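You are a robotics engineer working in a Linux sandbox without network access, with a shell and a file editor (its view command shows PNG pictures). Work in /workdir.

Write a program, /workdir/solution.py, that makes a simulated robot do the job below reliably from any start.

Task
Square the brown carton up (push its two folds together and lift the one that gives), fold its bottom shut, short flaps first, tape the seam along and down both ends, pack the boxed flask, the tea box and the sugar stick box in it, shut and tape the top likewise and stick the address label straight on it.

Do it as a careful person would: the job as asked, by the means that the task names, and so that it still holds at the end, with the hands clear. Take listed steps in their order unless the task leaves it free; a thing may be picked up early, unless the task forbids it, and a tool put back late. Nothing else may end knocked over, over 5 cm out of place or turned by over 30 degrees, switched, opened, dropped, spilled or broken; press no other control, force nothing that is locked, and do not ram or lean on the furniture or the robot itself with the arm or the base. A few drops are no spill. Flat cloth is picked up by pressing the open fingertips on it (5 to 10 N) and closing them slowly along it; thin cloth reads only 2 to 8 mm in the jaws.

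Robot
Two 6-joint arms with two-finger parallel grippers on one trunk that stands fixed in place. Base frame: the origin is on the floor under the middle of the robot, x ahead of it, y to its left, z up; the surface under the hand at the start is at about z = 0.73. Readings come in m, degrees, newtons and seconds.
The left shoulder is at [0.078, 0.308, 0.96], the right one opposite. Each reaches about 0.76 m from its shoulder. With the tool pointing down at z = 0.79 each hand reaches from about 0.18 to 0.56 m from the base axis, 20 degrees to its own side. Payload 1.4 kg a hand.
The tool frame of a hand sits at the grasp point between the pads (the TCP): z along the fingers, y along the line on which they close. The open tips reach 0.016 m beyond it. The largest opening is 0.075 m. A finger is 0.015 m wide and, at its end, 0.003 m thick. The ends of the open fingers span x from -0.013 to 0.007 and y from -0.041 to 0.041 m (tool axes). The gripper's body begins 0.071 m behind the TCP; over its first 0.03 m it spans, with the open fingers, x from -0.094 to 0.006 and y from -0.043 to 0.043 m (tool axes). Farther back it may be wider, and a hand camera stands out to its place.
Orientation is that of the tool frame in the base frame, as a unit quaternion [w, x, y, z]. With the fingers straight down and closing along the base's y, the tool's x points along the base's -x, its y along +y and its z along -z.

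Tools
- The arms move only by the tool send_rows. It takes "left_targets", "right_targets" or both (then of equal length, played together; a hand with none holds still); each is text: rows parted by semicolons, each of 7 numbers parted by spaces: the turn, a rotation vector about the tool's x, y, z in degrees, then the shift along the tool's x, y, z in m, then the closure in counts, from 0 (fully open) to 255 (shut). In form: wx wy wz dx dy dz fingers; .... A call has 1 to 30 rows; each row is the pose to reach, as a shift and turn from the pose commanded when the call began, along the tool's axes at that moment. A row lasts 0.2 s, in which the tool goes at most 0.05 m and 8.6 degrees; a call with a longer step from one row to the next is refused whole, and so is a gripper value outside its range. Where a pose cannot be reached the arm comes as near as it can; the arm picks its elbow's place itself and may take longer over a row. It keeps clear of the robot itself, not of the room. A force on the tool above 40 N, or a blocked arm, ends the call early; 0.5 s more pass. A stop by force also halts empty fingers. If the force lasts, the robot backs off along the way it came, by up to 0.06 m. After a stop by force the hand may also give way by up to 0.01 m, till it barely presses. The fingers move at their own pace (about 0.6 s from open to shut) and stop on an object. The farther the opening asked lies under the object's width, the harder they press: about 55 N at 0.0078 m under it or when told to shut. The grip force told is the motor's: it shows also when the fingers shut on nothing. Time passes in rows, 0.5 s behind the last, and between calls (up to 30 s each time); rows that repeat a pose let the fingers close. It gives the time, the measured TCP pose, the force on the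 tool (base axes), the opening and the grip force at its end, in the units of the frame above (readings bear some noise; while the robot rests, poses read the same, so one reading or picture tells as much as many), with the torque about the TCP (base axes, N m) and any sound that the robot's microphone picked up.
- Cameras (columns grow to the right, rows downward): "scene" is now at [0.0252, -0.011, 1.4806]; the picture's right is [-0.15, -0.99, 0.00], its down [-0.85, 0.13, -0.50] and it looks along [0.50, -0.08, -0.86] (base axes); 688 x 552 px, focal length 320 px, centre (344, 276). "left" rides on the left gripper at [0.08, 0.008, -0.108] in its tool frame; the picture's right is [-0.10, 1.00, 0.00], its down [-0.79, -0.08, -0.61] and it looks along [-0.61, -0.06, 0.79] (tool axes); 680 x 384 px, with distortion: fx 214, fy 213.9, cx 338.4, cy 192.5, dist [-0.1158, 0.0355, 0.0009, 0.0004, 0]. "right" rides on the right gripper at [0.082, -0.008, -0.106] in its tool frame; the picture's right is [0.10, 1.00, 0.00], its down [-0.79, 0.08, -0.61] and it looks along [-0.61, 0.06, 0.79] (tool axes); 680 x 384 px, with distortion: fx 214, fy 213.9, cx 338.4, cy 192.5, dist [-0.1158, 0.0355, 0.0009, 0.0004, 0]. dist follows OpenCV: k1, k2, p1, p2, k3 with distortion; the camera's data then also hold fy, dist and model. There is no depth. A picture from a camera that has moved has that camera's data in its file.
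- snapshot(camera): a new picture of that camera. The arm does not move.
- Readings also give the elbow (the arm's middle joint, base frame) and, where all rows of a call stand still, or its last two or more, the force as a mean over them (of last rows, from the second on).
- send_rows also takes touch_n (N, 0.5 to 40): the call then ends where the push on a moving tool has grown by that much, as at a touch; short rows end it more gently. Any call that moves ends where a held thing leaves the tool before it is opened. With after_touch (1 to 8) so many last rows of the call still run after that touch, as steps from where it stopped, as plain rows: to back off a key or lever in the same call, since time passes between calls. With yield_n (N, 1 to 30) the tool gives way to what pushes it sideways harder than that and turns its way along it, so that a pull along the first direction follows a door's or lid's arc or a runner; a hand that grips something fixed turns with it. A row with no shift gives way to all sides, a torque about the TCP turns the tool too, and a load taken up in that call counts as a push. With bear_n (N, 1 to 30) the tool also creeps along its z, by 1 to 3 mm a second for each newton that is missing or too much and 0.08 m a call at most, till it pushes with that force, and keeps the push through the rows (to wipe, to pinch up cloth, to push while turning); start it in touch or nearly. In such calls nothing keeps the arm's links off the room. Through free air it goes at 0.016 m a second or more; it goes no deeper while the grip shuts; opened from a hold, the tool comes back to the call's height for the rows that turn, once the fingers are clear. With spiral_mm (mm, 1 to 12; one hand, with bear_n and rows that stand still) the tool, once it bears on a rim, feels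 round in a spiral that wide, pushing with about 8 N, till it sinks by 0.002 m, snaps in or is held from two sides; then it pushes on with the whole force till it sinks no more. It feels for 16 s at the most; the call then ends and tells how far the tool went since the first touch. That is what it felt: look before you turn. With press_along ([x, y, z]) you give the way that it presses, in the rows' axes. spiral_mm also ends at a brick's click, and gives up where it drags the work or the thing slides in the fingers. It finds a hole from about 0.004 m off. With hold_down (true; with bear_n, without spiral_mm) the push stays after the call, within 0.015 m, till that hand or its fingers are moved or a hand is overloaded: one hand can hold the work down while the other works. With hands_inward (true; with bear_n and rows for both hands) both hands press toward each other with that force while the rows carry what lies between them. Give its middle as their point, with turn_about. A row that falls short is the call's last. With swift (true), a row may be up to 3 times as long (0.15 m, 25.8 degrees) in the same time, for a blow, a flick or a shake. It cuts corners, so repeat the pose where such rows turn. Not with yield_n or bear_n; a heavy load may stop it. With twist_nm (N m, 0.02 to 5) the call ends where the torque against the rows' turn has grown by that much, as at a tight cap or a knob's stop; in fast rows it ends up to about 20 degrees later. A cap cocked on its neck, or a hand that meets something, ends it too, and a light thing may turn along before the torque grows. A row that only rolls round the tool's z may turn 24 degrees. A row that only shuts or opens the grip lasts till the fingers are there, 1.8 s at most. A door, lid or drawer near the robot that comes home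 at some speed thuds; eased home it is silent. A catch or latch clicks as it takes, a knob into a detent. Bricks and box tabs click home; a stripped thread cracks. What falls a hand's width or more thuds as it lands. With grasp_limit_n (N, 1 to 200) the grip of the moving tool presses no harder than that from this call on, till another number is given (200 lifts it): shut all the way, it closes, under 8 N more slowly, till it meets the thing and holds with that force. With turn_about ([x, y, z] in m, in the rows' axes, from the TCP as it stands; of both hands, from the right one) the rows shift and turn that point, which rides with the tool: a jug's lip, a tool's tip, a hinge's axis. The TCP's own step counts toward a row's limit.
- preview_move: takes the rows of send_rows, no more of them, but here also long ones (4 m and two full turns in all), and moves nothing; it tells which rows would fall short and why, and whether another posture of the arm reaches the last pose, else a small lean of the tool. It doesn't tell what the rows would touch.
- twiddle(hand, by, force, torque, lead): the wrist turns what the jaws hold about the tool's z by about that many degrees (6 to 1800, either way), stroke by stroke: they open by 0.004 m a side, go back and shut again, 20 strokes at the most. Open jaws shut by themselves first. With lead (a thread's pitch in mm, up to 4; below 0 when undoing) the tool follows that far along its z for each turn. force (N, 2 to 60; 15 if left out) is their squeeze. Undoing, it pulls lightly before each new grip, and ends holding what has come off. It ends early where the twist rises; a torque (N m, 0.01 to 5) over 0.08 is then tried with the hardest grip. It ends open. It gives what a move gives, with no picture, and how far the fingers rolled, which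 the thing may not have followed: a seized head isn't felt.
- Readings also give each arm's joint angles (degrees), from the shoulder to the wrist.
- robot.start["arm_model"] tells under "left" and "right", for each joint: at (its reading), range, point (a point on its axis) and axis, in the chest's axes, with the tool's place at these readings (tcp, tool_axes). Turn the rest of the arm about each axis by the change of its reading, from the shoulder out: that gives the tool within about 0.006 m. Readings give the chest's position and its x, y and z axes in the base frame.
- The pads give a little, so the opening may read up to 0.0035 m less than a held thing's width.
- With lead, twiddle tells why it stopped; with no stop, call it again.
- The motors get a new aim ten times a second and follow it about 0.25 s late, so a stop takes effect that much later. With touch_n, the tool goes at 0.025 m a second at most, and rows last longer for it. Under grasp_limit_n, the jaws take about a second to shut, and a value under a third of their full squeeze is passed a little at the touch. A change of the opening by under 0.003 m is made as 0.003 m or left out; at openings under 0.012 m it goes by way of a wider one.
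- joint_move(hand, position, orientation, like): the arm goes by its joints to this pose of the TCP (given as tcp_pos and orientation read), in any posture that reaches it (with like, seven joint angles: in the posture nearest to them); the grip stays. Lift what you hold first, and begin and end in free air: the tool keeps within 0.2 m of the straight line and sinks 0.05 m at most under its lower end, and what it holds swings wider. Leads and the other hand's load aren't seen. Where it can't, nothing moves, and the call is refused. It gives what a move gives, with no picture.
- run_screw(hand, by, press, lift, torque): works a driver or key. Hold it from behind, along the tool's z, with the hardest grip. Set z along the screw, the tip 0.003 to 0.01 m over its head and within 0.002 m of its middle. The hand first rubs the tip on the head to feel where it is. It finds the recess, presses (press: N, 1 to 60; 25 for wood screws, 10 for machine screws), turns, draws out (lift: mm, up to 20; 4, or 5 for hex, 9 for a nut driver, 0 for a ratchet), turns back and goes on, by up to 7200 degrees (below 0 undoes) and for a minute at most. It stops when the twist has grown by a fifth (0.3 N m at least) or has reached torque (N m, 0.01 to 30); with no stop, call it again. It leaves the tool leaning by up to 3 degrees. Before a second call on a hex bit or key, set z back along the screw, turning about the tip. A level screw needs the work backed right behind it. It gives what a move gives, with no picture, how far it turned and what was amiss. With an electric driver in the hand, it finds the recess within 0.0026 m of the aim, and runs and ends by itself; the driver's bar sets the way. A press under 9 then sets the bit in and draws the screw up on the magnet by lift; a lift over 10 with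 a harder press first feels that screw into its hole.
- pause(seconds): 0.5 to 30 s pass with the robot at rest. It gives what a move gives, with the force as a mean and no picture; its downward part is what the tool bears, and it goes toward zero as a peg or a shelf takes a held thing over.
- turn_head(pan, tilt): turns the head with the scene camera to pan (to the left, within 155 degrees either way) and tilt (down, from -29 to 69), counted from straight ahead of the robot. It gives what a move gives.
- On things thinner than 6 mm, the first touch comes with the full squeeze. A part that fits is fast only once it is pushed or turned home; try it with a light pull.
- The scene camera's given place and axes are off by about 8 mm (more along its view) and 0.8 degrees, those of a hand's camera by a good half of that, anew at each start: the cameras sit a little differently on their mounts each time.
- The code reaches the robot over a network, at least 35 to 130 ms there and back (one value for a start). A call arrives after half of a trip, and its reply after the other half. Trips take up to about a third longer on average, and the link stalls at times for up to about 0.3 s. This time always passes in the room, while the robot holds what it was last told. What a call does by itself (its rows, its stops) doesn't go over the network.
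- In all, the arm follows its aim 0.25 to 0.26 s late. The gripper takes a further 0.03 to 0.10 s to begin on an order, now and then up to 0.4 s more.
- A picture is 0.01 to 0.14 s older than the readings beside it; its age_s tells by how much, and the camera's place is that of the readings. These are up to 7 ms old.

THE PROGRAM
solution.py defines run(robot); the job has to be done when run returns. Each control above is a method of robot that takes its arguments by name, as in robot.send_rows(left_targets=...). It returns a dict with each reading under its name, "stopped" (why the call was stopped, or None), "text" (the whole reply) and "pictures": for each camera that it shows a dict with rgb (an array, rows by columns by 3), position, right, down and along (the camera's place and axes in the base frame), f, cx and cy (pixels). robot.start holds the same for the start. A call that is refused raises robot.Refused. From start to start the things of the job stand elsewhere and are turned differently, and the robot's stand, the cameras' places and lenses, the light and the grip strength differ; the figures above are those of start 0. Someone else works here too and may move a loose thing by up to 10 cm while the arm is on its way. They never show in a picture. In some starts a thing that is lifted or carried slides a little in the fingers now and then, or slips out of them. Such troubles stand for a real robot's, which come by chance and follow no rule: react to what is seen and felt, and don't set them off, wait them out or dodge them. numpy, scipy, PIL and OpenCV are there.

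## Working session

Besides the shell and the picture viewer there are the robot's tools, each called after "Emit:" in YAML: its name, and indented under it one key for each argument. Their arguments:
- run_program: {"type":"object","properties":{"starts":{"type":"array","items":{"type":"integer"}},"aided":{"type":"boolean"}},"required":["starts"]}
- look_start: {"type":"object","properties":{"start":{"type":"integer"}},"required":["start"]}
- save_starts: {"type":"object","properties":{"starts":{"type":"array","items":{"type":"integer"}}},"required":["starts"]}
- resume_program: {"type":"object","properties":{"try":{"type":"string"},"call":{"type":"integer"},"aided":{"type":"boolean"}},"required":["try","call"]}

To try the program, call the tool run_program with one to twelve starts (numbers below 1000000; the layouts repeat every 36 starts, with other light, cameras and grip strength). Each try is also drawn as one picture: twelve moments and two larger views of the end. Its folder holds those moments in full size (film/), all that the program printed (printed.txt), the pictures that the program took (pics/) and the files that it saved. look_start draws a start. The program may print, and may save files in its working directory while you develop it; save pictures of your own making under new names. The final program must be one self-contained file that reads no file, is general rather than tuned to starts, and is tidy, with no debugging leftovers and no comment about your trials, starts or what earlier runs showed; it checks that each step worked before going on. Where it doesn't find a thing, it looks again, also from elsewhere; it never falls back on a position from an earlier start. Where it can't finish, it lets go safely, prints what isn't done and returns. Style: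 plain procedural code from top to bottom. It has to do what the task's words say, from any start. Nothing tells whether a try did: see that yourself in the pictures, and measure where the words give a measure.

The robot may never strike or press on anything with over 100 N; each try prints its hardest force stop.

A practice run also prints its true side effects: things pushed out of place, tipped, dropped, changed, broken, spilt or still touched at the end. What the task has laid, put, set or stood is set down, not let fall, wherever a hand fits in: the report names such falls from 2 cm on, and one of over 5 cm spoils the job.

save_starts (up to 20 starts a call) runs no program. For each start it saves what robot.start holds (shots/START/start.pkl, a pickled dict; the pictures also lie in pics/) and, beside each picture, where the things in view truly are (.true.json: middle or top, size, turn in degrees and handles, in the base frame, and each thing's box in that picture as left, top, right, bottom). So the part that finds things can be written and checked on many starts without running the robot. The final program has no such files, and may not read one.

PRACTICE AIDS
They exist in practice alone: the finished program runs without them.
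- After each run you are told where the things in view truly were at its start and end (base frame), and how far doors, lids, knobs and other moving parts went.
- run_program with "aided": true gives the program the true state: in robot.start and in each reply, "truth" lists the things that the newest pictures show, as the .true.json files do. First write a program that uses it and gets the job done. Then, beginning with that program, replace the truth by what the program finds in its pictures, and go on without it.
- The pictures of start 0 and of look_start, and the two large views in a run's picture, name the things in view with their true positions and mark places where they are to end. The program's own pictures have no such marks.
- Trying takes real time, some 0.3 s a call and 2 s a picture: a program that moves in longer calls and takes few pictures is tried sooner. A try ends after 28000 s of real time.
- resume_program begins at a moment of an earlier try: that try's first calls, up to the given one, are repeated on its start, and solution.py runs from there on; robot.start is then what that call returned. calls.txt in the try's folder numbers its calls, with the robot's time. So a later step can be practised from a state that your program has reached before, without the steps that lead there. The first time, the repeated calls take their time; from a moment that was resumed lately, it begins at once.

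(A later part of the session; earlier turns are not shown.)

```bash
cd /workdir && cat src/1_arm.py
```

```text
"""Sets up a flat carton, tapes its bottom, packs three boxes, tapes its top and labels it.

Lengths are in metres, angles in degrees, forces in newtons, all in the robot's base frame unless said otherwise.
"""
import re
from contextlib import suppress
from itertools import product

import cv2
import numpy as np
from scipy.ndimage import map_coordinates
from scipy.spatial.transform import Rotation

X, Y, Z = np.eye(3)
TABLE = 0.73
HANDS = ("left", "right")
SIDE = {"left": 1.0, "right": -1.0}
CHANCE = np.random.default_rng(0)

STATE = {}   # the robot, its last reply and what has been learnt about the cameras and the table
ARMS = {}    # for each hand: its calibration, the way it was last sent to and what it holds
THINGS = {}  # for each thing on the table: the middle of its footprint, its yaw and its size
PLAN = {}    # for each stage of the job: the place on the table at which the arms can do it
DONE = set()


class Trouble(Exception):
    """A step did not work."""


def check(worked, complaint):
    if not worked:
        raise Trouble(complaint)


# ---------------------------------------------------------------- geometry

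def cos(degrees):
    return np.cos(np.radians(degrees))


def sin(degrees):
    return np.sin(np.radians(degrees))


def heading(degrees):
    return np.array([cos(degrees), sin(degrees), 0.0])


def wrap(degrees, period=360):
    return (degrees + period / 2) % period - period / 2


def turn(axis, degrees):
    x, y, z = axis
    cross = np.array([[0, -z, y], [z, 0, -x], [-y, x, 0]])
    angle = np.radians(degrees)[..., None, None]
    return np.eye(3) + np.sin(angle) * cross + (1 - np.cos(angle)) * (cross @ cross)


def rotvec(axes):
    return Rotation.from_matrix(axes).as_rotvec(degrees=True)


def tool(yaw, pitch, roll=0.0):
    """Axes of a tool that points along `yaw`, `pitch` below the level, with its camera underneath."""
    return turn(Z, yaw) @ turn(Y, pitch - 90) @ np.diag([-1.0, 1, -1]) @ turn(Z, roll)


def on_table(x, y):
    return np.array([x, y, TABLE])


def block(centre, size):
    return np.array([[x, y, z] for x in (-0.5, 0.5) for y in (-0.5, 0.5) for z in (-0.5, 0.5)]) * size + centre


def posed(parts, x, y, yaw):
    axes = turn(Z, yaw)
    return [on_table(x, y) + part @ axes.T for part in parts]


def blend(one, other, part):
    """The place, a middle and a yaw, part of the way from one to another."""
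    return one[0] + (other[0] - one[0]) * part, one[1] + (other[1] - one[1]) * part


def apart(one, other):
    """How far two places differ, with a degree counted as two millimetres."""
    return np.hypot(np.linalg.norm((one[0] - other[0])[:2]), 0.002 * wrap(one[1] - other[1], 180))


def gap(one, other):
    """The gap between the footprints of two things; negative where they overlap."""
    sides = [turn(Z, yaw)[:2, :2] for _, yaw, _ in (one, other)]
    normals = np.hstack(sides).T
    extent = sum(np.abs(normals @ axes) @ np.asarray(thing[2][:2]) / 2 for axes, thing in zip(sides, (one, other)))
    return (np.abs(normals @ (one[0] - other[0])[:2]) - extent).max()


# ---------------------------------------------------------------- the arms

LIMITS = np.array([[-148, 173], [-88, 118], [2, 175], [-88, 88], [2, 178], [-118, 118]], float)
SAFE_LIMITS = LIMITS + [[0, 0], [0, 0], [18, 0], [0, 0], [0, 0], [0, 0]]
STIFFNESS = np.array([80.0, 80, 80, 10, 10, 10])
FELL_SHORT = " hand out of reach, approached as far as the arm can"
TIP = np.array([0, 0, 0.016])
WIDE = 0.075
HAND_BALLS = np.array([[-0.003, 0, 0.006, 0.011], [-0.01, 0, -0.018, 0.02], [-0.02, 0, -0.042, 0.03], [-0.058, 0, -0.052, 0.028],
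                       [-0.015, 0.025, -0.08, 0.026], [-0.015, -0.025, -0.08, 0.026], [-0.072, 0.025, -0.08, 0.026],
                       [-0.072, -0.025, -0.08, 0.026], [-0.044, 0, -0.12, 0.038], [-0.044, 0, -0.165, 0.04],
                       [0.08, 0, -0.108, 0.022], [0.035, 0, -0.11, 0.015]])
TRUNK = [(on_table(0.04, 0), 0, (0.256, 0.86, 0.14)), (on_table(0, 0), 0, (0.14, 0.14, 0.8)),
         (on_table(0.06, 0.3), 0, (0.1, 0.1, 0.28)), (on_table(0.06, -0.3), 0, (0.1, 0.1, 0.28))]


def root(hand):
    return np.array([0.06, 0.3 * SIDE[hand], 0.96]) + ARMS[hand]["shift"]


def forward(hand, q):
    """Shoulder, elbow, wrist, wrist centre and TCP at these joint angles, and the tool's axes."""
    s, q = -SIDE[hand], np.transpose(q)
    r1 = turn(Z, s * q[0])
    r2 = r1 @ turn(Y, q[1])
    r3 = r2 @ turn(Y, q[2] - 90)
    r4 = r3 @ turn(Y, q[3] - 90)
    r6 = r4 @ turn(X, -s * (q[4] - 90)) @ turn(Z, -s * q[5])
    links = [r1 @ [0.02, 0, 0], r2 @ [0, 0, 0.264], r3 @ [0.245, 0, 0.06], r4 @ [0, 0, -0.074], r6 @ [-0.044, 0, -0.1663]]
    return root(hand) + np.cumsum(links, axis=0), r6 @ np.diag([-1.0, 1, -1])


def inverse(hand, p, R):
    """Joint angles for this pose, and how many degrees (or millimetres of stretch) are left to the arm's limits."""
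    s = -SIDE[hand]
    wrist = p - R @ [0.044, 0, 0.1663] - root(hand)
    yaw = np.degrees(np.arctan2(wrist[1], wrist[0]))
    local = turn(Z, -yaw) @ R @ np.diag([-1.0, 1, -1])
    pitch = wrap(np.degrees(np.arctan2(local[2, 2], -local[0, 2])) - 90) + 90
    side = np.degrees(np.arcsin(np.clip(-local[1, 2], -1, 1)))
    a = np.hypot(wrist[0], wrist[1]) - 0.02 - 0.074 * cos(pitch)
    b = wrist[2] + 0.074 * sin(pitch)
    upper, lower = 0.264, np.hypot(0.245, 0.06)
    d = min(np.hypot(a, b), 0.997 * (upper + lower))
    q2 = 90 - np.degrees(np.arctan2(b, a) + np.arccos(np.clip((upper ** 2 + d ** 2 - lower ** 2) / (2 * upper * d), -1, 1)))
    q3 = np.degrees(np.arccos(np.clip((d ** 2 - upper ** 2 - lower ** 2) / (2 * upper * lower), -1, 1)) + np.arctan2(0.06, 0.245))
    roll = (turn(Y, pitch - 90) @ turn(X, side)).T @ local
    q = np.array([s * yaw, q2, q3, pitch - q2 - q3 + 90, 90 - s * side, -s * np.degrees(np.arctan2(roll[1, 0], roll[0, 0]))])
    return q, min(spare(hand, q), (upper + lower - np.hypot(a, b)) * 1000)


def spare(hand, q):
    read = q - ARMS[hand]["offset"]
    return min((read - LIMITS[:, 0]).min(), (LIMITS[:, 1] - read).min())


def wind_up(hand, q, wrench):
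    """How far the soft joints give while the hand exerts this force and torque. An arm that gives much more counts as blocked."""
    if not wrench.any():
        return np.zeros(6)
    points, R = forward(hand, q)
    s = -SIDE[hand]
    across = turn(Z, s * q[0]) @ Y
    ahead = turn(Z, s * q[0]) @ turn(Y, q[1] + q[2] + q[3] - 180) @ X
    axes = np.array([s * Z, across, across, across, -s * ahead, s * R[:, 2]])
    levers = points[4] - np.vstack([root(hand), points[[0, 1, 2, 3, 3]]])
    give = np.degrees((np.cross(axes, levers) @ wrench[:3] + axes @ wrench[3:]) / STIFFNESS)
    return give * 17 / max(np.linalg.norm(give @ axes), 17)


def way(p, R, width=None, push=(0, 0, 0), at=None, twist=(0, 0, 0)):
    """A true pose of the TCP, the opening, and what the hand exerts there: `push` at the point `at`, and `twist`."""
    p, push = np.array(p, float), np.array(push, float)
    return p, R, width, np.r_[push, twist + np.cross(np.zeros(3) if at is None else at - p, push)]


def read_pose(hand):
    w, x, y, z = STATE["last"][hand + "_orientation"]
    return np.array(STATE["last"][hand + "_tcp_pos"]), Rotation.from_quat([x, y, z, w]).as_matrix()


def joints(hand):
    p, R = read_pose(hand)
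    return inverse(hand, p + ARMS[hand]["shift"], R)[0] + ARMS[hand]["offset"]


def pose(hand):
    points, R = forward(hand, joints(hand))
    return points[4], R


def point_of(hand, spot):
    p, R = pose(hand)
    return p + R @ spot


def lag(hand):
    """How far the TCP is from where it was sent."""
    return pose(hand)[0] - ARMS[hand]["way"][0]


def skew(hand):
    """By how much the tool is turned from where it was sent."""
    return np.linalg.norm(rotvec(pose(hand)[1] @ ARMS[hand]["way"][1].T))


def opening(hand):
    return STATE["last"][hand + "_opening"]


def command(hand, p, R, wrench):
    """The pose to send so that the soft arm truly stands at (p, R) while it exerts the wrench."""
    q, margin = inverse(hand, p, R)
    check(margin > -25, "the %s arm doesn't reach" % hand)
    points, axes = forward(hand, np.clip(q - ARMS[hand]["offset"] + ARMS[hand]["trim"] + wind_up(hand, q, wrench), *SAFE_LIMITS.T))
    return points[4] - ARMS[hand]["shift"], axes


def trim(*hands):
    """From now on, aims further by what the joints lag behind."""
    for hand in hands:
        behind = inverse(hand, *ARMS[hand]["way"][:2])[0] - joints(hand)
        ARMS[hand]["trim"] = np.clip(ARMS[hand]["trim"] + behind, -3, 3)


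def untrim(*hands):
    for hand in hands:
        ARMS[hand]["trim"] = np.zeros(6)


def rows_for(paths, speed, spin):
    """Rows that take the hands along their paths: the number of the way that each leads to, and each hand's aim."""
    rows, aims = [], {hand: ARMS[hand]["aim"] for hand in paths}
    for k, ways in enumerate(zip(*paths.values())):
        legs = {}
        for hand, (p, R, _, wrench) in zip(paths, ways):
            (p0, R0), (p1, R1) = aims[hand], command(hand, p, R, wrench)
            legs[hand], aims[hand] = (p0, R0, p1 - p0, rotvec(R0.T @ R1)), (p1, R1)
        seconds = max(max(np.linalg.norm(shift) / speed, np.linalg.norm(swing) / spin) for _, _, shift, swing in legs.values())
        count = max(1, int(np.ceil(seconds / 0.2 - 1e-6)))
        for part in np.arange(1, count + 1) / count:
            rows.append((k, {hand: (p0 + shift * part, R0 @ Rotation.from_rotvec(swing * part, degrees=True).as_matrix())
                             for hand, (p0, R0, shift, swing) in legs.items()}))
    return rows


def follow(paths, speed=0.2, spin=40.0, **options):
    """Plays equally long lists of ways for the given hands, together. A way that falls short is left for the next one."""
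    paths = {hand: [(p, R, ARMS[hand]["way"][2] if width is None else width, wrench) for p, R, width, wrench in path] for hand, path in paths.items()}
    rows = rows_for(paths, speed, spin)
    while rows:
        count = int(np.ceil(len(rows) / np.ceil(len(rows) / 30)))
        chunk, rows, texts = rows[:count], rows[count:], {}
        for hand, path in paths.items():
            p0, R0 = ARMS[hand]["aim"]
            texts[hand + "_targets"] = "; ".join("%.3f %.3f %.3f %.5f %.5f %.5f %d" % (
                *rotvec(R0.T @ aims[hand][1]), *(R0.T @ (aims[hand][0] - p0)), round(255 * (1 - path[k][2] / WIDE))) for k, aims in chunk)
        STATE["last"] = STATE["robot"].send_rows(**texts, **options)
        short = {hand: re.match(r"row (\d+)", STATE["last"].get(hand + FELL_SHORT, "")) for hand in paths}
        k, aims = chunk[min([int(found[1]) for found in short.values() if found] + [count]) - 1]
        for hand, path in paths.items():
            ARMS[hand].update(way=path[k], aim=aims[hand])
        if STATE["last"]["stopped"] or any(gone_limp(hand) for hand in HANDS):
            resume_after_stop(paths)
            raise Trouble(STATE["last"]["stopped"] or "an arm has gone limp")
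        if any(short.values()):
            for hand in paths:
                if short[hand]:
                    ARMS[hand].update(aim=command(hand, *pose(hand), paths[hand][k][3]), adrift=True)
                paths[hand] = paths[hand][k + 1:]
            rows = rows_for(paths, speed, spin)


def settle(hand):
    """After a stop or a short row the hand's aim is known only roughly. A joint move, in free air, sets it anew."""
    p, R = ARMS[hand]["aim"]
    if ARMS[hand]["adrift"]:
        with suppress(STATE["robot"].Refused):
            STATE["last"] = STATE["robot"].joint_move(hand=hand, position=p.tolist(), like=list(STATE["last"][hand + "_joint angles"]),
                                                      orientation=np.roll(Rotation.from_matrix(R).as_quat(), 1).tolist())
            ARMS[hand]["adrift"] = False


def gone_limp(hand):
    """Whether an empty hand stands far from its aim and yet presses on nothing."""
    given = np.linalg.norm(rotvec(read_pose(hand)[1] @ ARMS[hand]["aim"][1].T))
    force, torque = (np.linalg.norm(STATE["last"][hand + reading]) for reading in ("_wrist_force", "_moment"))
    return given > 12 and force < 4 and torque < 0.3 and not ARMS[hand]["held"] and ARMS[hand]["way"][3].any()


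def resume_after_stop(moving):
    """A stop leaves both hands limp where they stand."""
    for hand in HANDS:
        ARMS[hand].update(aim=read_pose(hand), adrift=True)
        if "(%s hand): the held thing left" % hand in str(STATE["last"]["stopped"]):
            ARMS[hand]["held"] = []
        if hand in moving:
            ARMS[hand]["way"] = way(*pose(hand), ARMS[hand]["way"][2])
            untrim(hand)


def move(hand, *path, **options):
    follow({hand: path}, **options)


def both(*makers, **options):
    follow({hand: [make(hand) for make in makers] for hand in HANDS}, **options)


def body(hand, q, width, held):
    """Middles and radii of balls that cover the forearm, the hand and what it holds."""
    (_, elbow, wrist, centre, tcp), R = forward(hand, q)
    ahead = np.cross(centre - wrist, turn(Z, -SIDE[hand] * np.transpose(q)[0]) @ Y)
    spread = np.array([0, width / 2, 0, 0])
    balls = np.vstack([HAND_BALLS[:3] + spread, HAND_BALLS[:3] - spread, HAND_BALLS[3:], *held])
    arm = [np.linspace(elbow, wrist, 6, axis=-2), np.linspace(centre, centre + 0.6 * ahead, 2, axis=-2)]
    middles = np.concatenate(arm + [tcp[..., None, :] + balls[:, :3] @ np.swapaxes(R, -1, -2)], axis=-2)
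    return middles, np.r_[np.full(8, 0.042), balls[:, 3]]


def present_body(hand):
    return body(hand, joints(hand), opening(hand), ARMS[hand]["held"])


def room(middles, radii, things):
    """How far balls keep from the trunk and from the things. A fourth figure in a size tells how far the front leans back."""
    gaps = []
    for centre, yaw, size in TRUNK + list(things):
        local = (middles - centre) @ turn(Z, yaw)
        d = np.abs(local) - np.multiply(size[:3], (0.5, 0.5, 1))
        gaps.append(np.linalg.norm(np.maximum(d, 0), axis=-1) + np.minimum(d.max(-1), 0))
        if len(size) > 3:
            gaps[-1] = np.maximum(gaps[-1], (local + size[0] / 2 * X) @ (sin(size[3]) * Z - cos(size[3]) * X))
    return (np.min(gaps, axis=0) - radii).min(-1)


def obstacles(*but):
    return [thing for name, thing in THINGS.items() if name not in but]


def route(hand, start, end):
    """Joint angles to pass so that the arm keeps clear of the table, the things and the other arm, with its wrist ahead of its shoulder."""
    others, sizes = present_body("left" if hand == "right" else "right")
    things, ends = obstacles(), np.array([start, end])

    def clearance(q):
        middles, radii = body(hand, q, ARMS[hand]["way"][2], ARMS[hand]["held"])
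        between = (np.linalg.norm(middles[..., None, :] - others, axis=-1) - sizes).min(-1) - 0.01
        ahead = ((middles[..., 6, :] - root(hand)) * (turn(Z, -SIDE[hand] * q[:, 0]) @ X)).sum(-1) - 0.06
        return np.min([room(middles, radii, things), (np.minimum(between, middles[..., 2] - TABLE) - radii).min(-1), ahead], axis=0)

    tight = clearance(ends)

    def free(a, b, margin=0.03):
        q = np.linspace(a, b, int(np.abs(b - a).max() / 2.5) + 2)
        need = np.minimum((tight + 0.001 * np.abs(q[:, None] - ends).max(-1)).min(-1), margin) - 0.003
        return (clearance(q) >= need).all()

    def scattered(q, by):
        return np.clip(q + CHANCE.normal(size=6) * by, LIMITS[:, 0] + [8, 8, 25, 8, 8, 8], LIMITS[:, 1] - 8)

    def length(a, b, c):
        middles = body(hand, np.vstack([np.linspace(a, b, 5), np.linspace(b, c, 5)]), 0, ARMS[hand]["held"])[0]
        return np.linalg.norm(np.diff(middles, axis=0), axis=-1).sum()

    def drawn_tight(path):
        for i in CHANCE.permutation(list(range(1, len(path) - 1)) * 150):
            a, b, c = path[i - 1:i + 2]
            q = scattered(b + ((a + c) / 2 - b) * CHANCE.uniform(0, 0.4), CHANCE.uniform(0, 8))
            if length(a, q, c) < length(a, b, c) and free(a, q, 0.04) and free(q, c, 0.04):
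                path[i] = q
        return path[1:]

    trees = [[[start]], [[end]]]
    for k in range(2000):
        ours, theirs = trees[k % 2], trees[1 - k % 2]
        target = scattered(ends[k % 2], CHANCE.uniform(10, 50))
        path = min(ours, key=lambda branch: np.linalg.norm(branch[-1] - target))
        if k > 0:
            step = path[-1] + (target - path[-1]) * min(1, 30 / np.linalg.norm(target - path[-1]))
            if not free(path[-1], step):
                continue
            path = path + [step]
            ours.append(path)
        other = min(theirs, key=lambda branch: np.linalg.norm(branch[-1] - path[-1]))
        if free(path[-1], other[-1]):
            path = other + path[::-1] if k % 2 else path + other[::-1]
            short = [start]
            while len(path) > 1:
                path = path[next(i for i in range(len(path) - 1, 0, -1) if i == 1 or free(path[0], path[i])):]
                short.append(path[0])
            return drawn_tight(short)
    raise Trouble("the %s arm finds no free way" % hand)


def travel(hand, goal):
    """Takes a hand through free air to a way."""
    p, R, width, wrench = ARMS[hand]["way"]
    if goal[2] is not None:
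        width = goal[2]
        ARMS[hand]["way"] = p, R, width, wrench
    q = [inverse(hand, p, R)[0]]
    for via in route(hand, q[0], inverse(hand, *goal[:2])[0]):
        q += list(np.linspace(q[-1], via, int(np.abs(via - q[-1]).max() * 2) + 2)[1:])
    points, axes = forward(hand, np.array(q))
    steps = np.maximum(np.linalg.norm(np.diff(points[4], axis=0), axis=1) / 0.036,
                       np.linalg.norm(rotvec(np.swapaxes(axes[:-1], 1, 2) @ axes[1:]), axis=1) / 7.2)
    rows = np.flatnonzero(np.diff(np.floor(np.cumsum(steps)))) + 1
    untrim(hand)
    settle(hand)
    move(hand, *[(points[4][i], axes[i], width, wrench) for i in rows], goal, speed=0.23, spin=42)
    if np.linalg.norm(lag(hand)) > 0.04:
        ARMS[hand].update(way=way(*pose(hand), width), aim=read_pose(hand), adrift=True)
        raise Trouble("the %s hand doesn't get there" % hand)
    settle(hand)


def resting(hand):
    """A way aside, out of the scene camera's view of the table."""
    return way([0.2, 0.56 * SIDE[hand], 1.02], tool(45 * SIDE[hand], 70), WIDE)


def at_rest(hand):
    return np.linalg.norm(pose(hand)[0] - resting(hand)[0]) < 0.03


def rest(*hands):
    for hand in hands:
        if not at_rest(hand):
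            check(not ARMS[hand]["held"], "the %s hand isn't free" % hand)
            travel(hand, resting(hand))


def arms_apart(left, right):
    """How far the arms keep from each other in the postures that they are sent to for these ways."""
    bodies = []
    for hand, (p, R, width, wrench) in zip(HANDS, (left, right)):
        q = inverse(hand, p, R)[0]
        bodies.append(body(hand, q + wind_up(hand, q, wrench), width, ()))
    (middles, radii), (others, sizes) = bodies
    return (np.linalg.norm(middles[:, None] - others, axis=-1) - radii[:, None] - sizes).min()


def ease(hand, ways, things, held=()):
    """How well ways suit the arm's reach and the room between the things: 1 is ample, below 0 they don't fit."""
    worst = 1.0
    for p, R, width, wrench in ways:
        q, margin = inverse(hand, p, R)
        if margin < -10:
            return margin / 10
        middles, radii = body(hand, q, width, held)
        camera = (p + R @ HAND_BALLS[10, :3])[2] - HAND_BALLS[10, 3] - TABLE
        worst = min(worst, margin / 10, spare(hand, q + wind_up(hand, q, wrench)) / 10, min(room(middles, radii, things), camera) / 0.02)
    return worst
```

```bash
cd /workdir && cat src/5_close.py
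```

```text
# ---------------------------------------------------------------- folding the flaps

# A `box` is the middle of the standing carton's rim and its yaw. Places on it are counted along the seam toward the hand's
# own end, across it toward the far wall, and up from the rim.
LAST = 72  # the angle to which a pinched long flap is folded
HOLD = 19  # the force that keeps the flaps shut and the carton in place


def at_box(hand, box, place, toe, lean, spin=0, width=0.0, spot=(0.003, 0, 0.016), push=(0, 0, 0), twist=0.0):
    """The hand's `spot` at a place on the box; the tool points down, toed toward the middle and leant toward the far wall."""
    centre, yaw = box
    axes = np.column_stack([SIDE[hand] * heading(yaw + 90), heading(yaw), Z])
    R = turn(Z, yaw) @ turn(Y, -lean) @ turn(X, -SIDE[hand] * toe) @ tool(spin, 90)
    point = centre + axes @ place
    return way(point - R @ spot, R, width, axes @ push, point, -twist * heading(yaw + 90))


def on_short_flap(hand, box, up, width, pull=0.0):
    return at_box(hand, box, (0.1218, -0.01, up), 0, 35, 0, width, push=(pull, 0, 0))


def behind_short_flap(hand, box, angle, radius, push=0.0, off=0.004):
    """The inner finger on the outside of a short flap that is folded by `angle`."""
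    place = (0.1218 + off * cos(angle) - radius * sin(angle), -0.01, radius * cos(angle) + off * sin(angle) - 0.0045)
    return at_box(hand, box, place, 0, 35, 0, WIDE, (0.003, -SIDE[hand] * 0.0395, 0.016), (-push * cos(angle), 0, -push * sin(angle)))


def on_long_flap(box, side, angle, width=0.0, down=4.0, twist=0.45, out=0.0, rise=0.0):
    """The left hand pinching the end of the far (1) or near (-1) long flap, which is folded by `angle`."""
    place = (0.09 + out, side * (0.085 - 0.062 * sin(angle) + 0.002 * cos(angle)), 0.062 * cos(angle) + 0.002 * sin(angle) + rise)
    return at_box("left", box, place, 68 if side > 0 else 62, side * angle, -90, width, push=(0, 0, -down), twist=side * twist)


def edge_on(box, place, toe, lean, down=0.0, back=0.0):
    """The right hand with the long edge of its shut fingers underneath, along the seam."""
    return at_box("right", box, place, toe, lean, -90, spot=(-0.013, 0, 0.016), push=(0, -back, -down))


def on_far_flap(box, up, down=0.0):
    return edge_on(box, (0.01, 0.022, up), 32, np.interp(up, (0.02, 0.1), (0, 12)), down, 0.2 * down)


def across(box, up, down=0.0):
    """The right hand's long edge across the seam."""
    R, seam = tool(box[1], 46), box[0] + (0.004 + up) * Z - 0.04 * heading(box[1] + 90)
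    return way(seam + 0.035 * heading(box[1]) - R @ [-0.013, 0, 0.016], R, 0.0, -down * Z, seam)


def astride(box, up, down=0.0, out=0.0):
    """The left hand with a fingertip on each long flap. It pushes a little along the seam, too, which spares its wrist."""
    return at_box("left", box, (0.095 + out, 0, up), 30, 0, -90, 0.044, (0.007, 0, 0.016), (-down / 6, 0, -down))


def pinching_ease(box, things):
    return min(ease(hand, [on_short_flap(hand, box, 0.125, WIDE), on_short_flap(hand, box, 0.055, 0, 3)], things) for hand in HANDS)


def folding_ease(box, things):
    short = [[on_short_flap(hand, box, 0.125, WIDE), behind_short_flap(hand, box, 0, 0.11, 0, 0.02), behind_short_flap(hand, box, 115, 0.054, 7)] for hand in HANDS]
    left = [on_long_flap(box, 1, 0, 0.06, 0, 0, 0.06, 0.03), on_long_flap(box, 1, LAST), on_long_flap(box, -1, LAST)]
    right = [edge_on(box, (-0.058, -0.02, 0.12), 38, 15), edge_on(box, (-0.058, -0.036, -0.016), 38, 3, 5), on_far_flap(box, 0.006, 8)]
    return min(ease("left", short[0] + left, things), ease("right", short[1] + right, things))


def bend(flaps, angle):
    """Notes how far flaps, by their numbers, have been folded at the most."""
    STATE["bent"][flaps] = np.maximum(STATE["bent"][flaps], angle)


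def square_by_short_flaps(box, goal):
    """Pulls the carton square between both hands and sets it in place."""
    def pinch(box, *stage):
        return lambda hand: on_short_flap(hand, box, *stage)

    for hand in HANDS:
        travel(hand, pinch(box, 0.125, WIDE)(hand))
    confirm_carton()
    both(pinch(box, 0.11, WIDE), pinch(box, 0.055, WIDE), speed=0.08)
    for hand, inward in product(HANDS, (0.02, -0.02)):
        if lag(hand)[2] > 0.018:
            shifted = box[0] - SIDE[hand] * inward * heading(box[1] + 90), box[1]
            move(hand, *[pinch(place, up, WIDE)(hand) for place, up in ((box, 0.11), (shifted, 0.11), (shifted, 0.055))], speed=0.08)
    both(pinch(box, 0.055, 0), grasp_limit_n=15)
    check(all(opening(hand) > 0.0015 for hand in HANDS), "a short flap isn't in the jaws")
    both(*[pinch(blend(box, goal, part), 0.057, 0, 3) for part in (0.25, 0.5, 0.75, 1)], speed=0.07, spin=25)
    note_carton(STATE["form"], goal)
    both(pinch(goal, 0.057, 0), pinch(goal, 0.057, 0.04), pinch(goal, 0.057, 0.04), pinch(goal, 0.105, 0.04), speed=0.08)


def fold_short_flaps():
    """Folds the short flaps past level, so that they stay mostly down."""
    form, box = STATE["form"], find_carton()

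    def fold(*stage):
        return lambda hand: behind_short_flap(hand, box, *stage)

    if not STATE["bent"].any():
        if pinching_ease(box, obstacles("carton")) < -1:
            box = tow(PLAN["shut " + form])
        square_by_short_flaps(box, on_rim(form, PLAN["shut " + form]))
        box = on_rim(form, PLAN["shut " + form])
    else:
        for hand in HANDS:
            travel(hand, fold(0, 0.115, 0, 0.02)(hand))
    both(fold(0, 0.115, 0, 0.02), fold(0, 0.072, 0, 0.02), speed=0.1)
    bend([0, 2], 90)
    both(*[fold(angle, 0.068, 3) for angle in (0, 15, 30)], fold(45, 0.068, 3.5), fold(60, 0.063, 4), fold(75, 0.056, 5), fold(90, 0.052, 5), speed=0.06)
    both(fold(125 if form == "bottom up" else 115, 0.054, 7), speed=0.05)
    check(all(lag(hand)[2] < 0.025 for hand in HANDS), "a short flap doesn't go down")
    bend([0, 2], 118)
    both(fold(90, 0.052, 2), fold(60, 0.06), fold(18, 0.13), speed=0.08)
    note_carton(form, box, sprung_back())


def pinch_long_flap(box, side, angle, out=0.0):
    move("left", on_long_flap(box, side, angle, 0.06, 0, 0, 0.05, 0.01), on_long_flap(box, side, angle, 0.06, 0, 0, out), speed=0.08)
    move("left", on_long_flap(box, side, angle, 0, 0, 0, out), grasp_limit_n=50)
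    check(opening("left") > 0.0012, "a long flap isn't in the jaws")


def steer(box, goal, *hold):
    """Slides and turns the carton by its pinched near flap."""
    move("left", *[on_long_flap(blend(box, goal, part), -1, *hold) for part in np.linspace(0.1, 1, 10)], speed=0.06, spin=20)


def steer_back():
    """Takes a half-shut carton back to where its flaps are folded, if it stands elsewhere."""
    form, box, near = STATE["form"], find_carton(), sprung_back()[1]
    goal = on_rim(form, PLAN["shut " + form])
    if apart(box, goal) > 0.04:
        travel("left", on_long_flap(box, -1, near, 0.06, 0, 0, 0.06, 0.03))
        pinch_long_flap(box, -1, near, -0.005)
        steer(box, goal, near, 0, 1, 0, -0.005)
        note_carton(form, goal, sprung_back())
        move("left", *[on_long_flap(goal, -1, near, 0.03, 0, 0, out) for out in (0, 0, 0.06)], speed=0.08)
        rest("left")


def roll_long_flap(box, side, angles, out=0.0):
    move("left", *[on_long_flap(box, side, angle, 0, 2 if side < 0 and angle < 50 else 4, out=out) for angle in angles], speed=0.05, spin=20)
    bend([2 + side], angles[-1] - skew("left"))
    check(skew("left") < 15, "a long flap doesn't go down")


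def fold_long_flaps():
    """Rolls the far flap over the short ones while the right hand holds these down, then the near one. The left hand keeps hold of that."""
    form, box, (_, near, _, far) = STATE["form"], find_carton(), sprung_back()
    travel("left", on_long_flap(box, 1, far, 0.06, 0, 0, 0.06, 0.03))
    travel("right", edge_on(box, (-0.058, -0.02, 0.12), 38, 15) if near < 15 else edge_on(box, (0.01, -0.02, 0.12), 34, 12))
    confirm_carton()
    if near < 15:
        move("right", edge_on(box, (-0.05, -0.03, 0.08), 42, 6), edge_on(box, (-0.05, -0.036, 0.06), 46, 3), speed=0.08, grasp_limit_n=200)
        trim("right")
        move("right", edge_on(box, (-0.066, -0.036, 0.045), 48, 3), edge_on(box, (-0.066, -0.036, 0.01), 40, 3, 3),
             edge_on(box, (-0.058, -0.036, -0.016), 38, 3, 5), speed=0.05)
        check(lag("right")[2] < 0.015, "the short flaps don't go down")
    pinch_long_flap(box, 1, far)
    roll_long_flap(box, 1, np.linspace(far, 52, 5)[1:])
    untrim("right")
    if near < 15:
        move("right", edge_on(box, (-0.04, -0.036, 0.06), 38, 6), edge_on(box, (0.01, -0.02, 0.11), 34, 12), speed=0.08)
    roll_long_flap(box, 1, (55, 64, LAST))
    move("right", on_far_flap(box, 0.1), on_far_flap(box, 0.04), speed=0.1)
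    follow({"right": [on_far_flap(box, 0.022), on_far_flap(box, 0.016, 7)],
            "left": [on_long_flap(box, 1, LAST), on_long_flap(box, 1, LAST, 0, 1, 0.1)]}, speed=0.05)
    move("left", *[on_long_flap(box, 1, LAST, 0.014, 0, 0, out) for out in (0, 0, 0.06)], speed=0.08)
    move("right", on_far_flap(box, 0.006, 8), speed=0.05)
    bend([3], 90)
    box = find_carton((90, near, 90, 86))
    move("left", on_long_flap(box, 1, 0, 0.06, 0, 0, 0.06, 0.02), on_long_flap(box, -1, near, 0.06, 0, 0, 0.06, 0.01), speed=0.1)
    pinch_long_flap(box, -1, near, -0.005)
    roll_long_flap(box, -1, np.linspace(near, LAST, 7)[1:], -0.005)
    move("right", on_far_flap(box, 0.03, 2), edge_on(box, (0.1, 0, 0.13), 20, 25), speed=0.08)
    note_carton(form, box, (90, LAST, 90, 84))
    return box


def hold_shut(box):
    """Turns the carton by its near flap to where it is taped, and changes the left hand's hold to one on top of both flaps."""
    form = STATE["form"]
    goal = on_rim(form, PLAN["tape " + form])
    held = blend(box, goal, 1.07 if form == "upright" else 1)
    steer(box, held, LAST + 5, 0, 2)
    note_carton(form, goal, (90, LAST, 90, 84))
    box = find_carton()
    travel("right", across(box, 0.09))
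    move("right", across(box, 0.03), speed=0.08, grasp_limit_n=200)
    trim("right")
    follow({"right": [across(box, 0.02), across(box, 0.016, 8)],
            "left": [on_long_flap(held, -1, LAST), on_long_flap(held, -1, LAST, 0, 1, 0.1)]}, speed=0.06)
    move("left", *[on_long_flap(held, -1, LAST, 0.014, 0, 0, 0, 0.005)] * 2, on_long_flap(held, -1, LAST, 0.014, 0, 0, 0.045, 0.02), speed=0.08)
    move("right", across(box, 0, 13), speed=0.06)
    box = find_carton((90, 75, 90, 90))
    move("left", astride(box, 0.05, 0, 0.06), astride(box, 0.04), astride(box, 0.012), speed=0.1)
    follow({"left": [astride(box, 0.004), astride(box, 0.004, HOLD)], "right": [across(box, 0, 13), across(box, 0)]}, speed=0.05)
    bend([1], 90)
    untrim("right")
    move("right", across(box, 0.06), speed=0.1)
    rest("right")
    check(lag("left")[2] < 0.01, "the long flaps don't lie flat")
    return find_carton(SHUT)


# ---------------------------------------------------------------- taping

ROLLER = np.array([0.1415, -0.0505, 0.029])
WALL = 0.1355


def rolling(box, along, up, tilt, ahead=0.0, down=0.0, aside=0.0, grasp=FOR_TAPING):
    """The gun upright with its roller over the seam, nose down but for `tilt`, pushing ahead along the seam and down."""
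    centre, yaw = box
    forward_way = heading(yaw + 90)
    nose = -cos(tilt) * Z - sin(tilt) * forward_way
    axes = np.column_stack([nose, np.cross(-heading(yaw), nose), -heading(yaw)])
    roller = centre + along * forward_way + aside * heading(yaw) + (0.004 + up) * Z
    return holding(grasp, roller - axes @ ROLLER, axes, push=ahead * forward_way - down * Z, at=ROLLER)


def roller_on(box):
    """Where the roller is along the seam, beside it and over the shut flaps."""
    _, spot, grip = ARMS["right"]["grasp"]
    across, along, up = (point_of("right", (ROLLER - spot) @ grip) - box[0]) @ turn(Z, box[1])
    return along, across, up - 0.004


def steadying(box, up, down=0.0):
    """The left hand on the taped far flap, clear of the gun."""
    R, tip = tool(box[1] - 142, 43), box[0] + turn(Z, box[1]) @ [0.068, 0, 0.004 + up]
    return way(tip - R @ [0.006, 0, 0.016], R, 0.0, -down * Z, tip)


def steady(box):
    """Feels for the top with the left hand and presses on it as hard as that arm can."""
    move("left", steadying(box, 0.05), steadying(box, 0.015), speed=0.1)
    move("left", steadying(box, 0, 3), speed=0.05)
    rise = lag("left")[2]
    try:
        move("left", steadying(box, rise, 12), speed=0.08)
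    except Trouble:
        move("left", steadying(box, rise, 9), speed=0.05)


def beside(box):
    return at_box("left", box, (0.1, 0.15, 0.06), 45, 0, -90)


def taping_ease(box, things):
    gun = [rolling(box, *stage) for stage in ((-0.17, -0.04, 0), (-WALL, -0.06, 0, 6), (0.02, 0.012, 20, 1, 6), (WALL, -0.06, 45, -6),
                                              (WALL, -0.06, 25, -6), (0.14, 0.01, 45), (0.16, 0.04, 15))]
    left = [on_long_flap(box, -1, LAST + 5), on_long_flap(box, -1, LAST, 0.014, 0, 0, 0.045, 0.02), astride(box, 0.05, 0, 0.06),
            astride(box, 0.004, HOLD), beside(box), steadying(box, 0.05), steadying(box, 0, 12)]
    between = min(arms_apart(steadying(box, 0, 12), rolling(box, *stage)) for stage in ((0.1, 0.012, 42, 1, 6), (0.14, 0.01, 45, 1, 5)))
    return min(ease("right", gun, things, cover(FOR_TAPING)), ease("right", [across(box, 0.09), across(box, 0, 13)], things),
               ease("left", left, things), (between - 0.035) / 0.03)


def roll(box, *stages, speed=0.05):
    """Takes the roller through stages and steers it back toward the seam. Tells whether tape was heard to unwind."""
    move("right", *[rolling(box, *stage, aside=STATE["aside"], grasp=ARMS["right"]["grasp"]) for stage in stages], speed=speed)
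    STATE["aside"] = np.clip(STATE["aside"] - 0.6 * roller_on(box)[1], -0.015, 0.015)
    return "rip" in str(STATE["last"].get("heard"))


def note_slip():
    """Sees how the gun has slid and turned in the fingers, and allows for that from now on."""
    view, (p, R) = look(), pose("right")
    drawn = np.linalg.norm((view["colour"] - STATE["drawings"])[..., :2], axis=-1) < 0.12
    evidence = shape("gun", dict(view, hidden=drawn | view["hidden"] & (view["colour"][..., 2] < -0.8)))[1]
    parts = ROLL + 0.026 * Z, GUN[1] + 0.029 * Z

    def grasp(slip):
        return "gun", HANDLE + [slip[0], 0, slip[1]], turn(Y, slip[2]) @ FOR_TAPING[2]

    def model(slip):
        _, spot, grip = grasp(slip)
        return [p + (part - spot) @ grip @ R.T for part in parts]

    slip, match = locate(view, model, evidence, [np.zeros(3)], (0.002, 0.008, 3.5))
    if match > 0.5:
        ARMS["right"]["grasp"] = grasp(slip)
        check(abs(slip[2]) < 14, "the gun has slid too far in the fingers")


def meet_wall(box):
    """Presses the roller on the first end wall, no harder than the carton bears, and rolls it up a little.
    Returns where that wall is, and the push."""
    heard = [roll(box, (-WALL, -0.06, 0), speed=0.04)]
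    for push in (4, 5, 6):
        heard.append(roll(box, (-WALL, -0.06, 0, push), speed=0.04))
        wall = roller_on(box)[0]
        if wall > 0.01 - WALL:
            push -= 120 * (wall + WALL)
            break
    heard.append(roll(box, (wall, -0.025, 2, max(push, 3), -1.5), speed=0.04))
    if not any(heard):
        roll(box, (-WALL, -0.04, 0), (-0.17, -0.04, 0))
        raise Trouble("the tape doesn't take hold")
    return roller_on(box)[0], np.clip(push, 3, 5)


def start_strip(box):
    """Takes the gun and sets it on the first end wall, while the left hand keeps the flaps shut."""
    for _ in range(4):
        try:
            pick_up("right", FOR_TAPING, THINGS["gun"][1])
            travel("right", rolling(box, -0.17, -0.04, 0))
            note_slip()
            move("right", rolling(box, -0.155, -0.06, 0, grasp=ARMS["right"]["grasp"]), speed=0.06)
            trim("right")
            STATE["aside"] = 0.0
            return meet_wall(box)
        except Trouble as trouble:
            print("Starting the strip: %s." % trouble)
            move("left", astride(box, 0.004, HOLD))
            let_go("right")
            rest("right")
            ready_gun()
    raise Trouble("the strip can't be started")


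def mount_edge(box, wall, push):
    """Pushes the roller up the first wall till it slips over the edge, and sets it on the flaps."""
    for up in np.arange(-0.005, 0.04, 0.005):
        roll(box, (wall, up, 5, push, -1.5), speed=0.04)
        if roller_on(box)[0] > wall + 0.014:
            break
    along, _, up = roller_on(box)
    along = max(along - 0.004, wall + 0.024)
    roll(box, (along, up, 8, 1, 1), (along, 0.012, 8, 0.5, 7), speed=0.06)
    return along


def run_strip(box, wall, push):
    """Rolls the strip on along the seam and down the other end wall, and cuts it."""
    along = mount_edge(box, wall, push)
    while along > wall - 0.01 and roller_on(box)[0] > wall + 0.02:
        along -= 0.006
        roll(box, (along, 0.012, 8, 0, 6))
    if roller_on(box)[2] < -0.005:
        roll(box, (wall, -0.025, 5), (wall, -0.025, 5, push))
        mount_edge(box, wall, push)
    roll(box, (-0.07, 0.012, 8, 1, 6))
    roll(box, (-0.035, 0.012, 8, 1, 7))
    check(roller_on(box)[2] > -0.012, "the roller isn't on the seam")
    move("left", astride(box, 0.004), astride(box, 0.04, 0, 0.02), beside(box), speed=0.1)
    box, lead = (box[0] + max(wall + WALL - 0.005, 0) * heading(box[1] + 90), box[1]), 0.0
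    for along, tilt in ((0.015, 20), (0.06, 32), (0.1, 42)):
        roll(box, (along - lead, 0.012, tilt, 1, 6), speed=0.06)
        lead += roller_on(box)[0] - along
    steady(box)
    end_strip(box, along - lead)
    untrim("right")
    move("left", steadying(box, 0), steadying(box, 0.04), beside(box), speed=0.1)


def end_strip(box, start):
    """Drops the roller over the last edge, rolls it up that wall nearly to the edge and down again, and cuts the tape."""
    for highest in (-0.019, -0.028):
        for along in np.arange(start + 0.01, 0.18, 0.01):
            if roller_on(box)[2] > -0.008:
                roll(box, (along, 0.01, 45, 1, 5))
        roll(box, (0.14, -0.04, 45), (WALL, -0.04, 45, -6))
        wall, _, height = roller_on(box)
        for up in np.arange(-0.034, 0, 0.006):
            if roller_on(box)[2] < highest:
                roll(box, (WALL, up, 45, -6), speed=0.04)
        if roller_on(box)[0] > wall - 0.005 and roller_on(box)[2] < -0.005:
            break
    low = np.clip(-0.1 - height, -0.075, -0.055)
    roll(box, (WALL, low, 45, -6, 1), speed=0.04)
    roll(box, (WALL, low, 25, -6), speed=0.04)
    roll(box, (0.145, -0.055, 27), (0.16, -0.03, 25), speed=0.06)
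    roll(box, (0.16, 0.04, 15), speed=0.06)


def bare_length(view, box, path):
    """How much of a path over the carton, given along the seam and up from the rim at every 2 mm, shows bare card."""
    points = box[0] + np.array([along * heading(box[1] + 90) + up * Z for along, up in path])
    red = np.array([map_coordinates(view["colour"][..., 0], project(view, points + aside * heading(box[1])).T[::-1], order=1)
                    for aside in (-0.01, 0, 0.01, -0.045, 0.045)])
    return 0.002 * ((red.min(0) > 0.75 * BROWN[0]) & (red[:3].mean(0) < red[3:].mean(0) + 0.055)).sum()


def before_first_wall(box):
    """A way from which the right hand's camera sees the end wall that faces away from the robot."""
    ways = [way(box[0] + turn(Z, box[1]) @ place, tool(box[1] + swing, pitch, roll), WIDE) for place, swing, pitch, roll in (
        ((0, -0.2, 0.04), 0, 20, 0), ((0, -0.2, 0.08), -15, 35, -45), ((-0.05, -0.23, 0.04), -15, 20, 0), ((-0.1, -0.2, 0.08), -15, 20, -45))]
    return max(ways, key=lambda option: ease("right", [option], obstacles()))


def missing_tape():
    """How much of the seam and of the end walls' upper part is seen without tape."""
    box, down = find_carton(SHUT), np.arange(0, -0.04, -0.002)
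    missing = bare_length(look(), box, [(along, 0.004) for along in np.arange(-0.135, 0.1235, 0.002)] + [(0.1235, up) for up in down])
    travel("right", before_first_wall(box))
    missing += bare_length(look("right"), box, [(-0.1235, up) for up in down])
    rest("right")
    return missing


def ready_gun():
    """Lays the gun so that it can be taken with the hand's camera toward its nose."""
    survey("gun")
    for _ in range(3):
        if STATE["attitude"] != ON_PLATE or grasp_ease("right", FOR_TAPING, THINGS["gun"], obstacles("gun")) < 0.3 or apart(THINGS["gun"], PLAN["gun"]) > 0.08:
            shift_gun(PLAN["gun"])


def hold_sealed():
    """Sets the left hand on flaps that a strip with gaps already holds."""
    form, yaw, things = STATE["form"], find_carton(SHUT)[1], obstacles("carton", "gun")
    PLAN["tape again"] = THINGS["carton"][:2]
    box = slide_to(choose("tape again", *PLAN["tape " + form][0][:2], yaw, (0,), lambda place: clear(carton_at(form, place), things, 0.07),
                          lambda place: taping_ease(on_rim(form, place), things)))
    travel("left", astride(box, 0.04))
    move("left", astride(box, 0.004), astride(box, 0.004, HOLD), speed=0.06)
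    return find_carton(SHUT)


def well_taped():
    return missing_tape() < (0.009 if STATE["strips"] < 4 else 0.025)


def shut_and_tape(end):
    prepare("gun")
    if not STATE["sealed"] or not well_taped():
        ready_gun()
        if STATE["bent"].max() < 100:
            fold_short_flaps()
        elif not STATE["sealed"]:
            steer_back()
        box = hold_sealed() if STATE["sealed"] else hold_shut(fold_long_flaps())
        wall, push = start_strip(box)
        STATE["strips"] += 1
        run_strip(box, wall, push)
        put_down("right", PLAN["gun"])
        rest(*HANDS)
        check(well_taped(), "the tape has a gap")
    DONE.add(end + " taped")
    if end == "bottom":
        STATE.update(bent=np.zeros(4), sealed=False, strips=0)


def return_gun():
    survey("gun")
    shift_gun(PLAN["gun back"])
    (centre, yaw, _), place = THINGS["gun"], STATE["gun place"]
    check(STATE["attitude"] == ON_PLATE and np.linalg.norm(centre - place[0]) < 0.042 and abs(wrap(yaw - place[1])) < 25, "the gun isn't back in its place")
    DONE.add("gun back")
```

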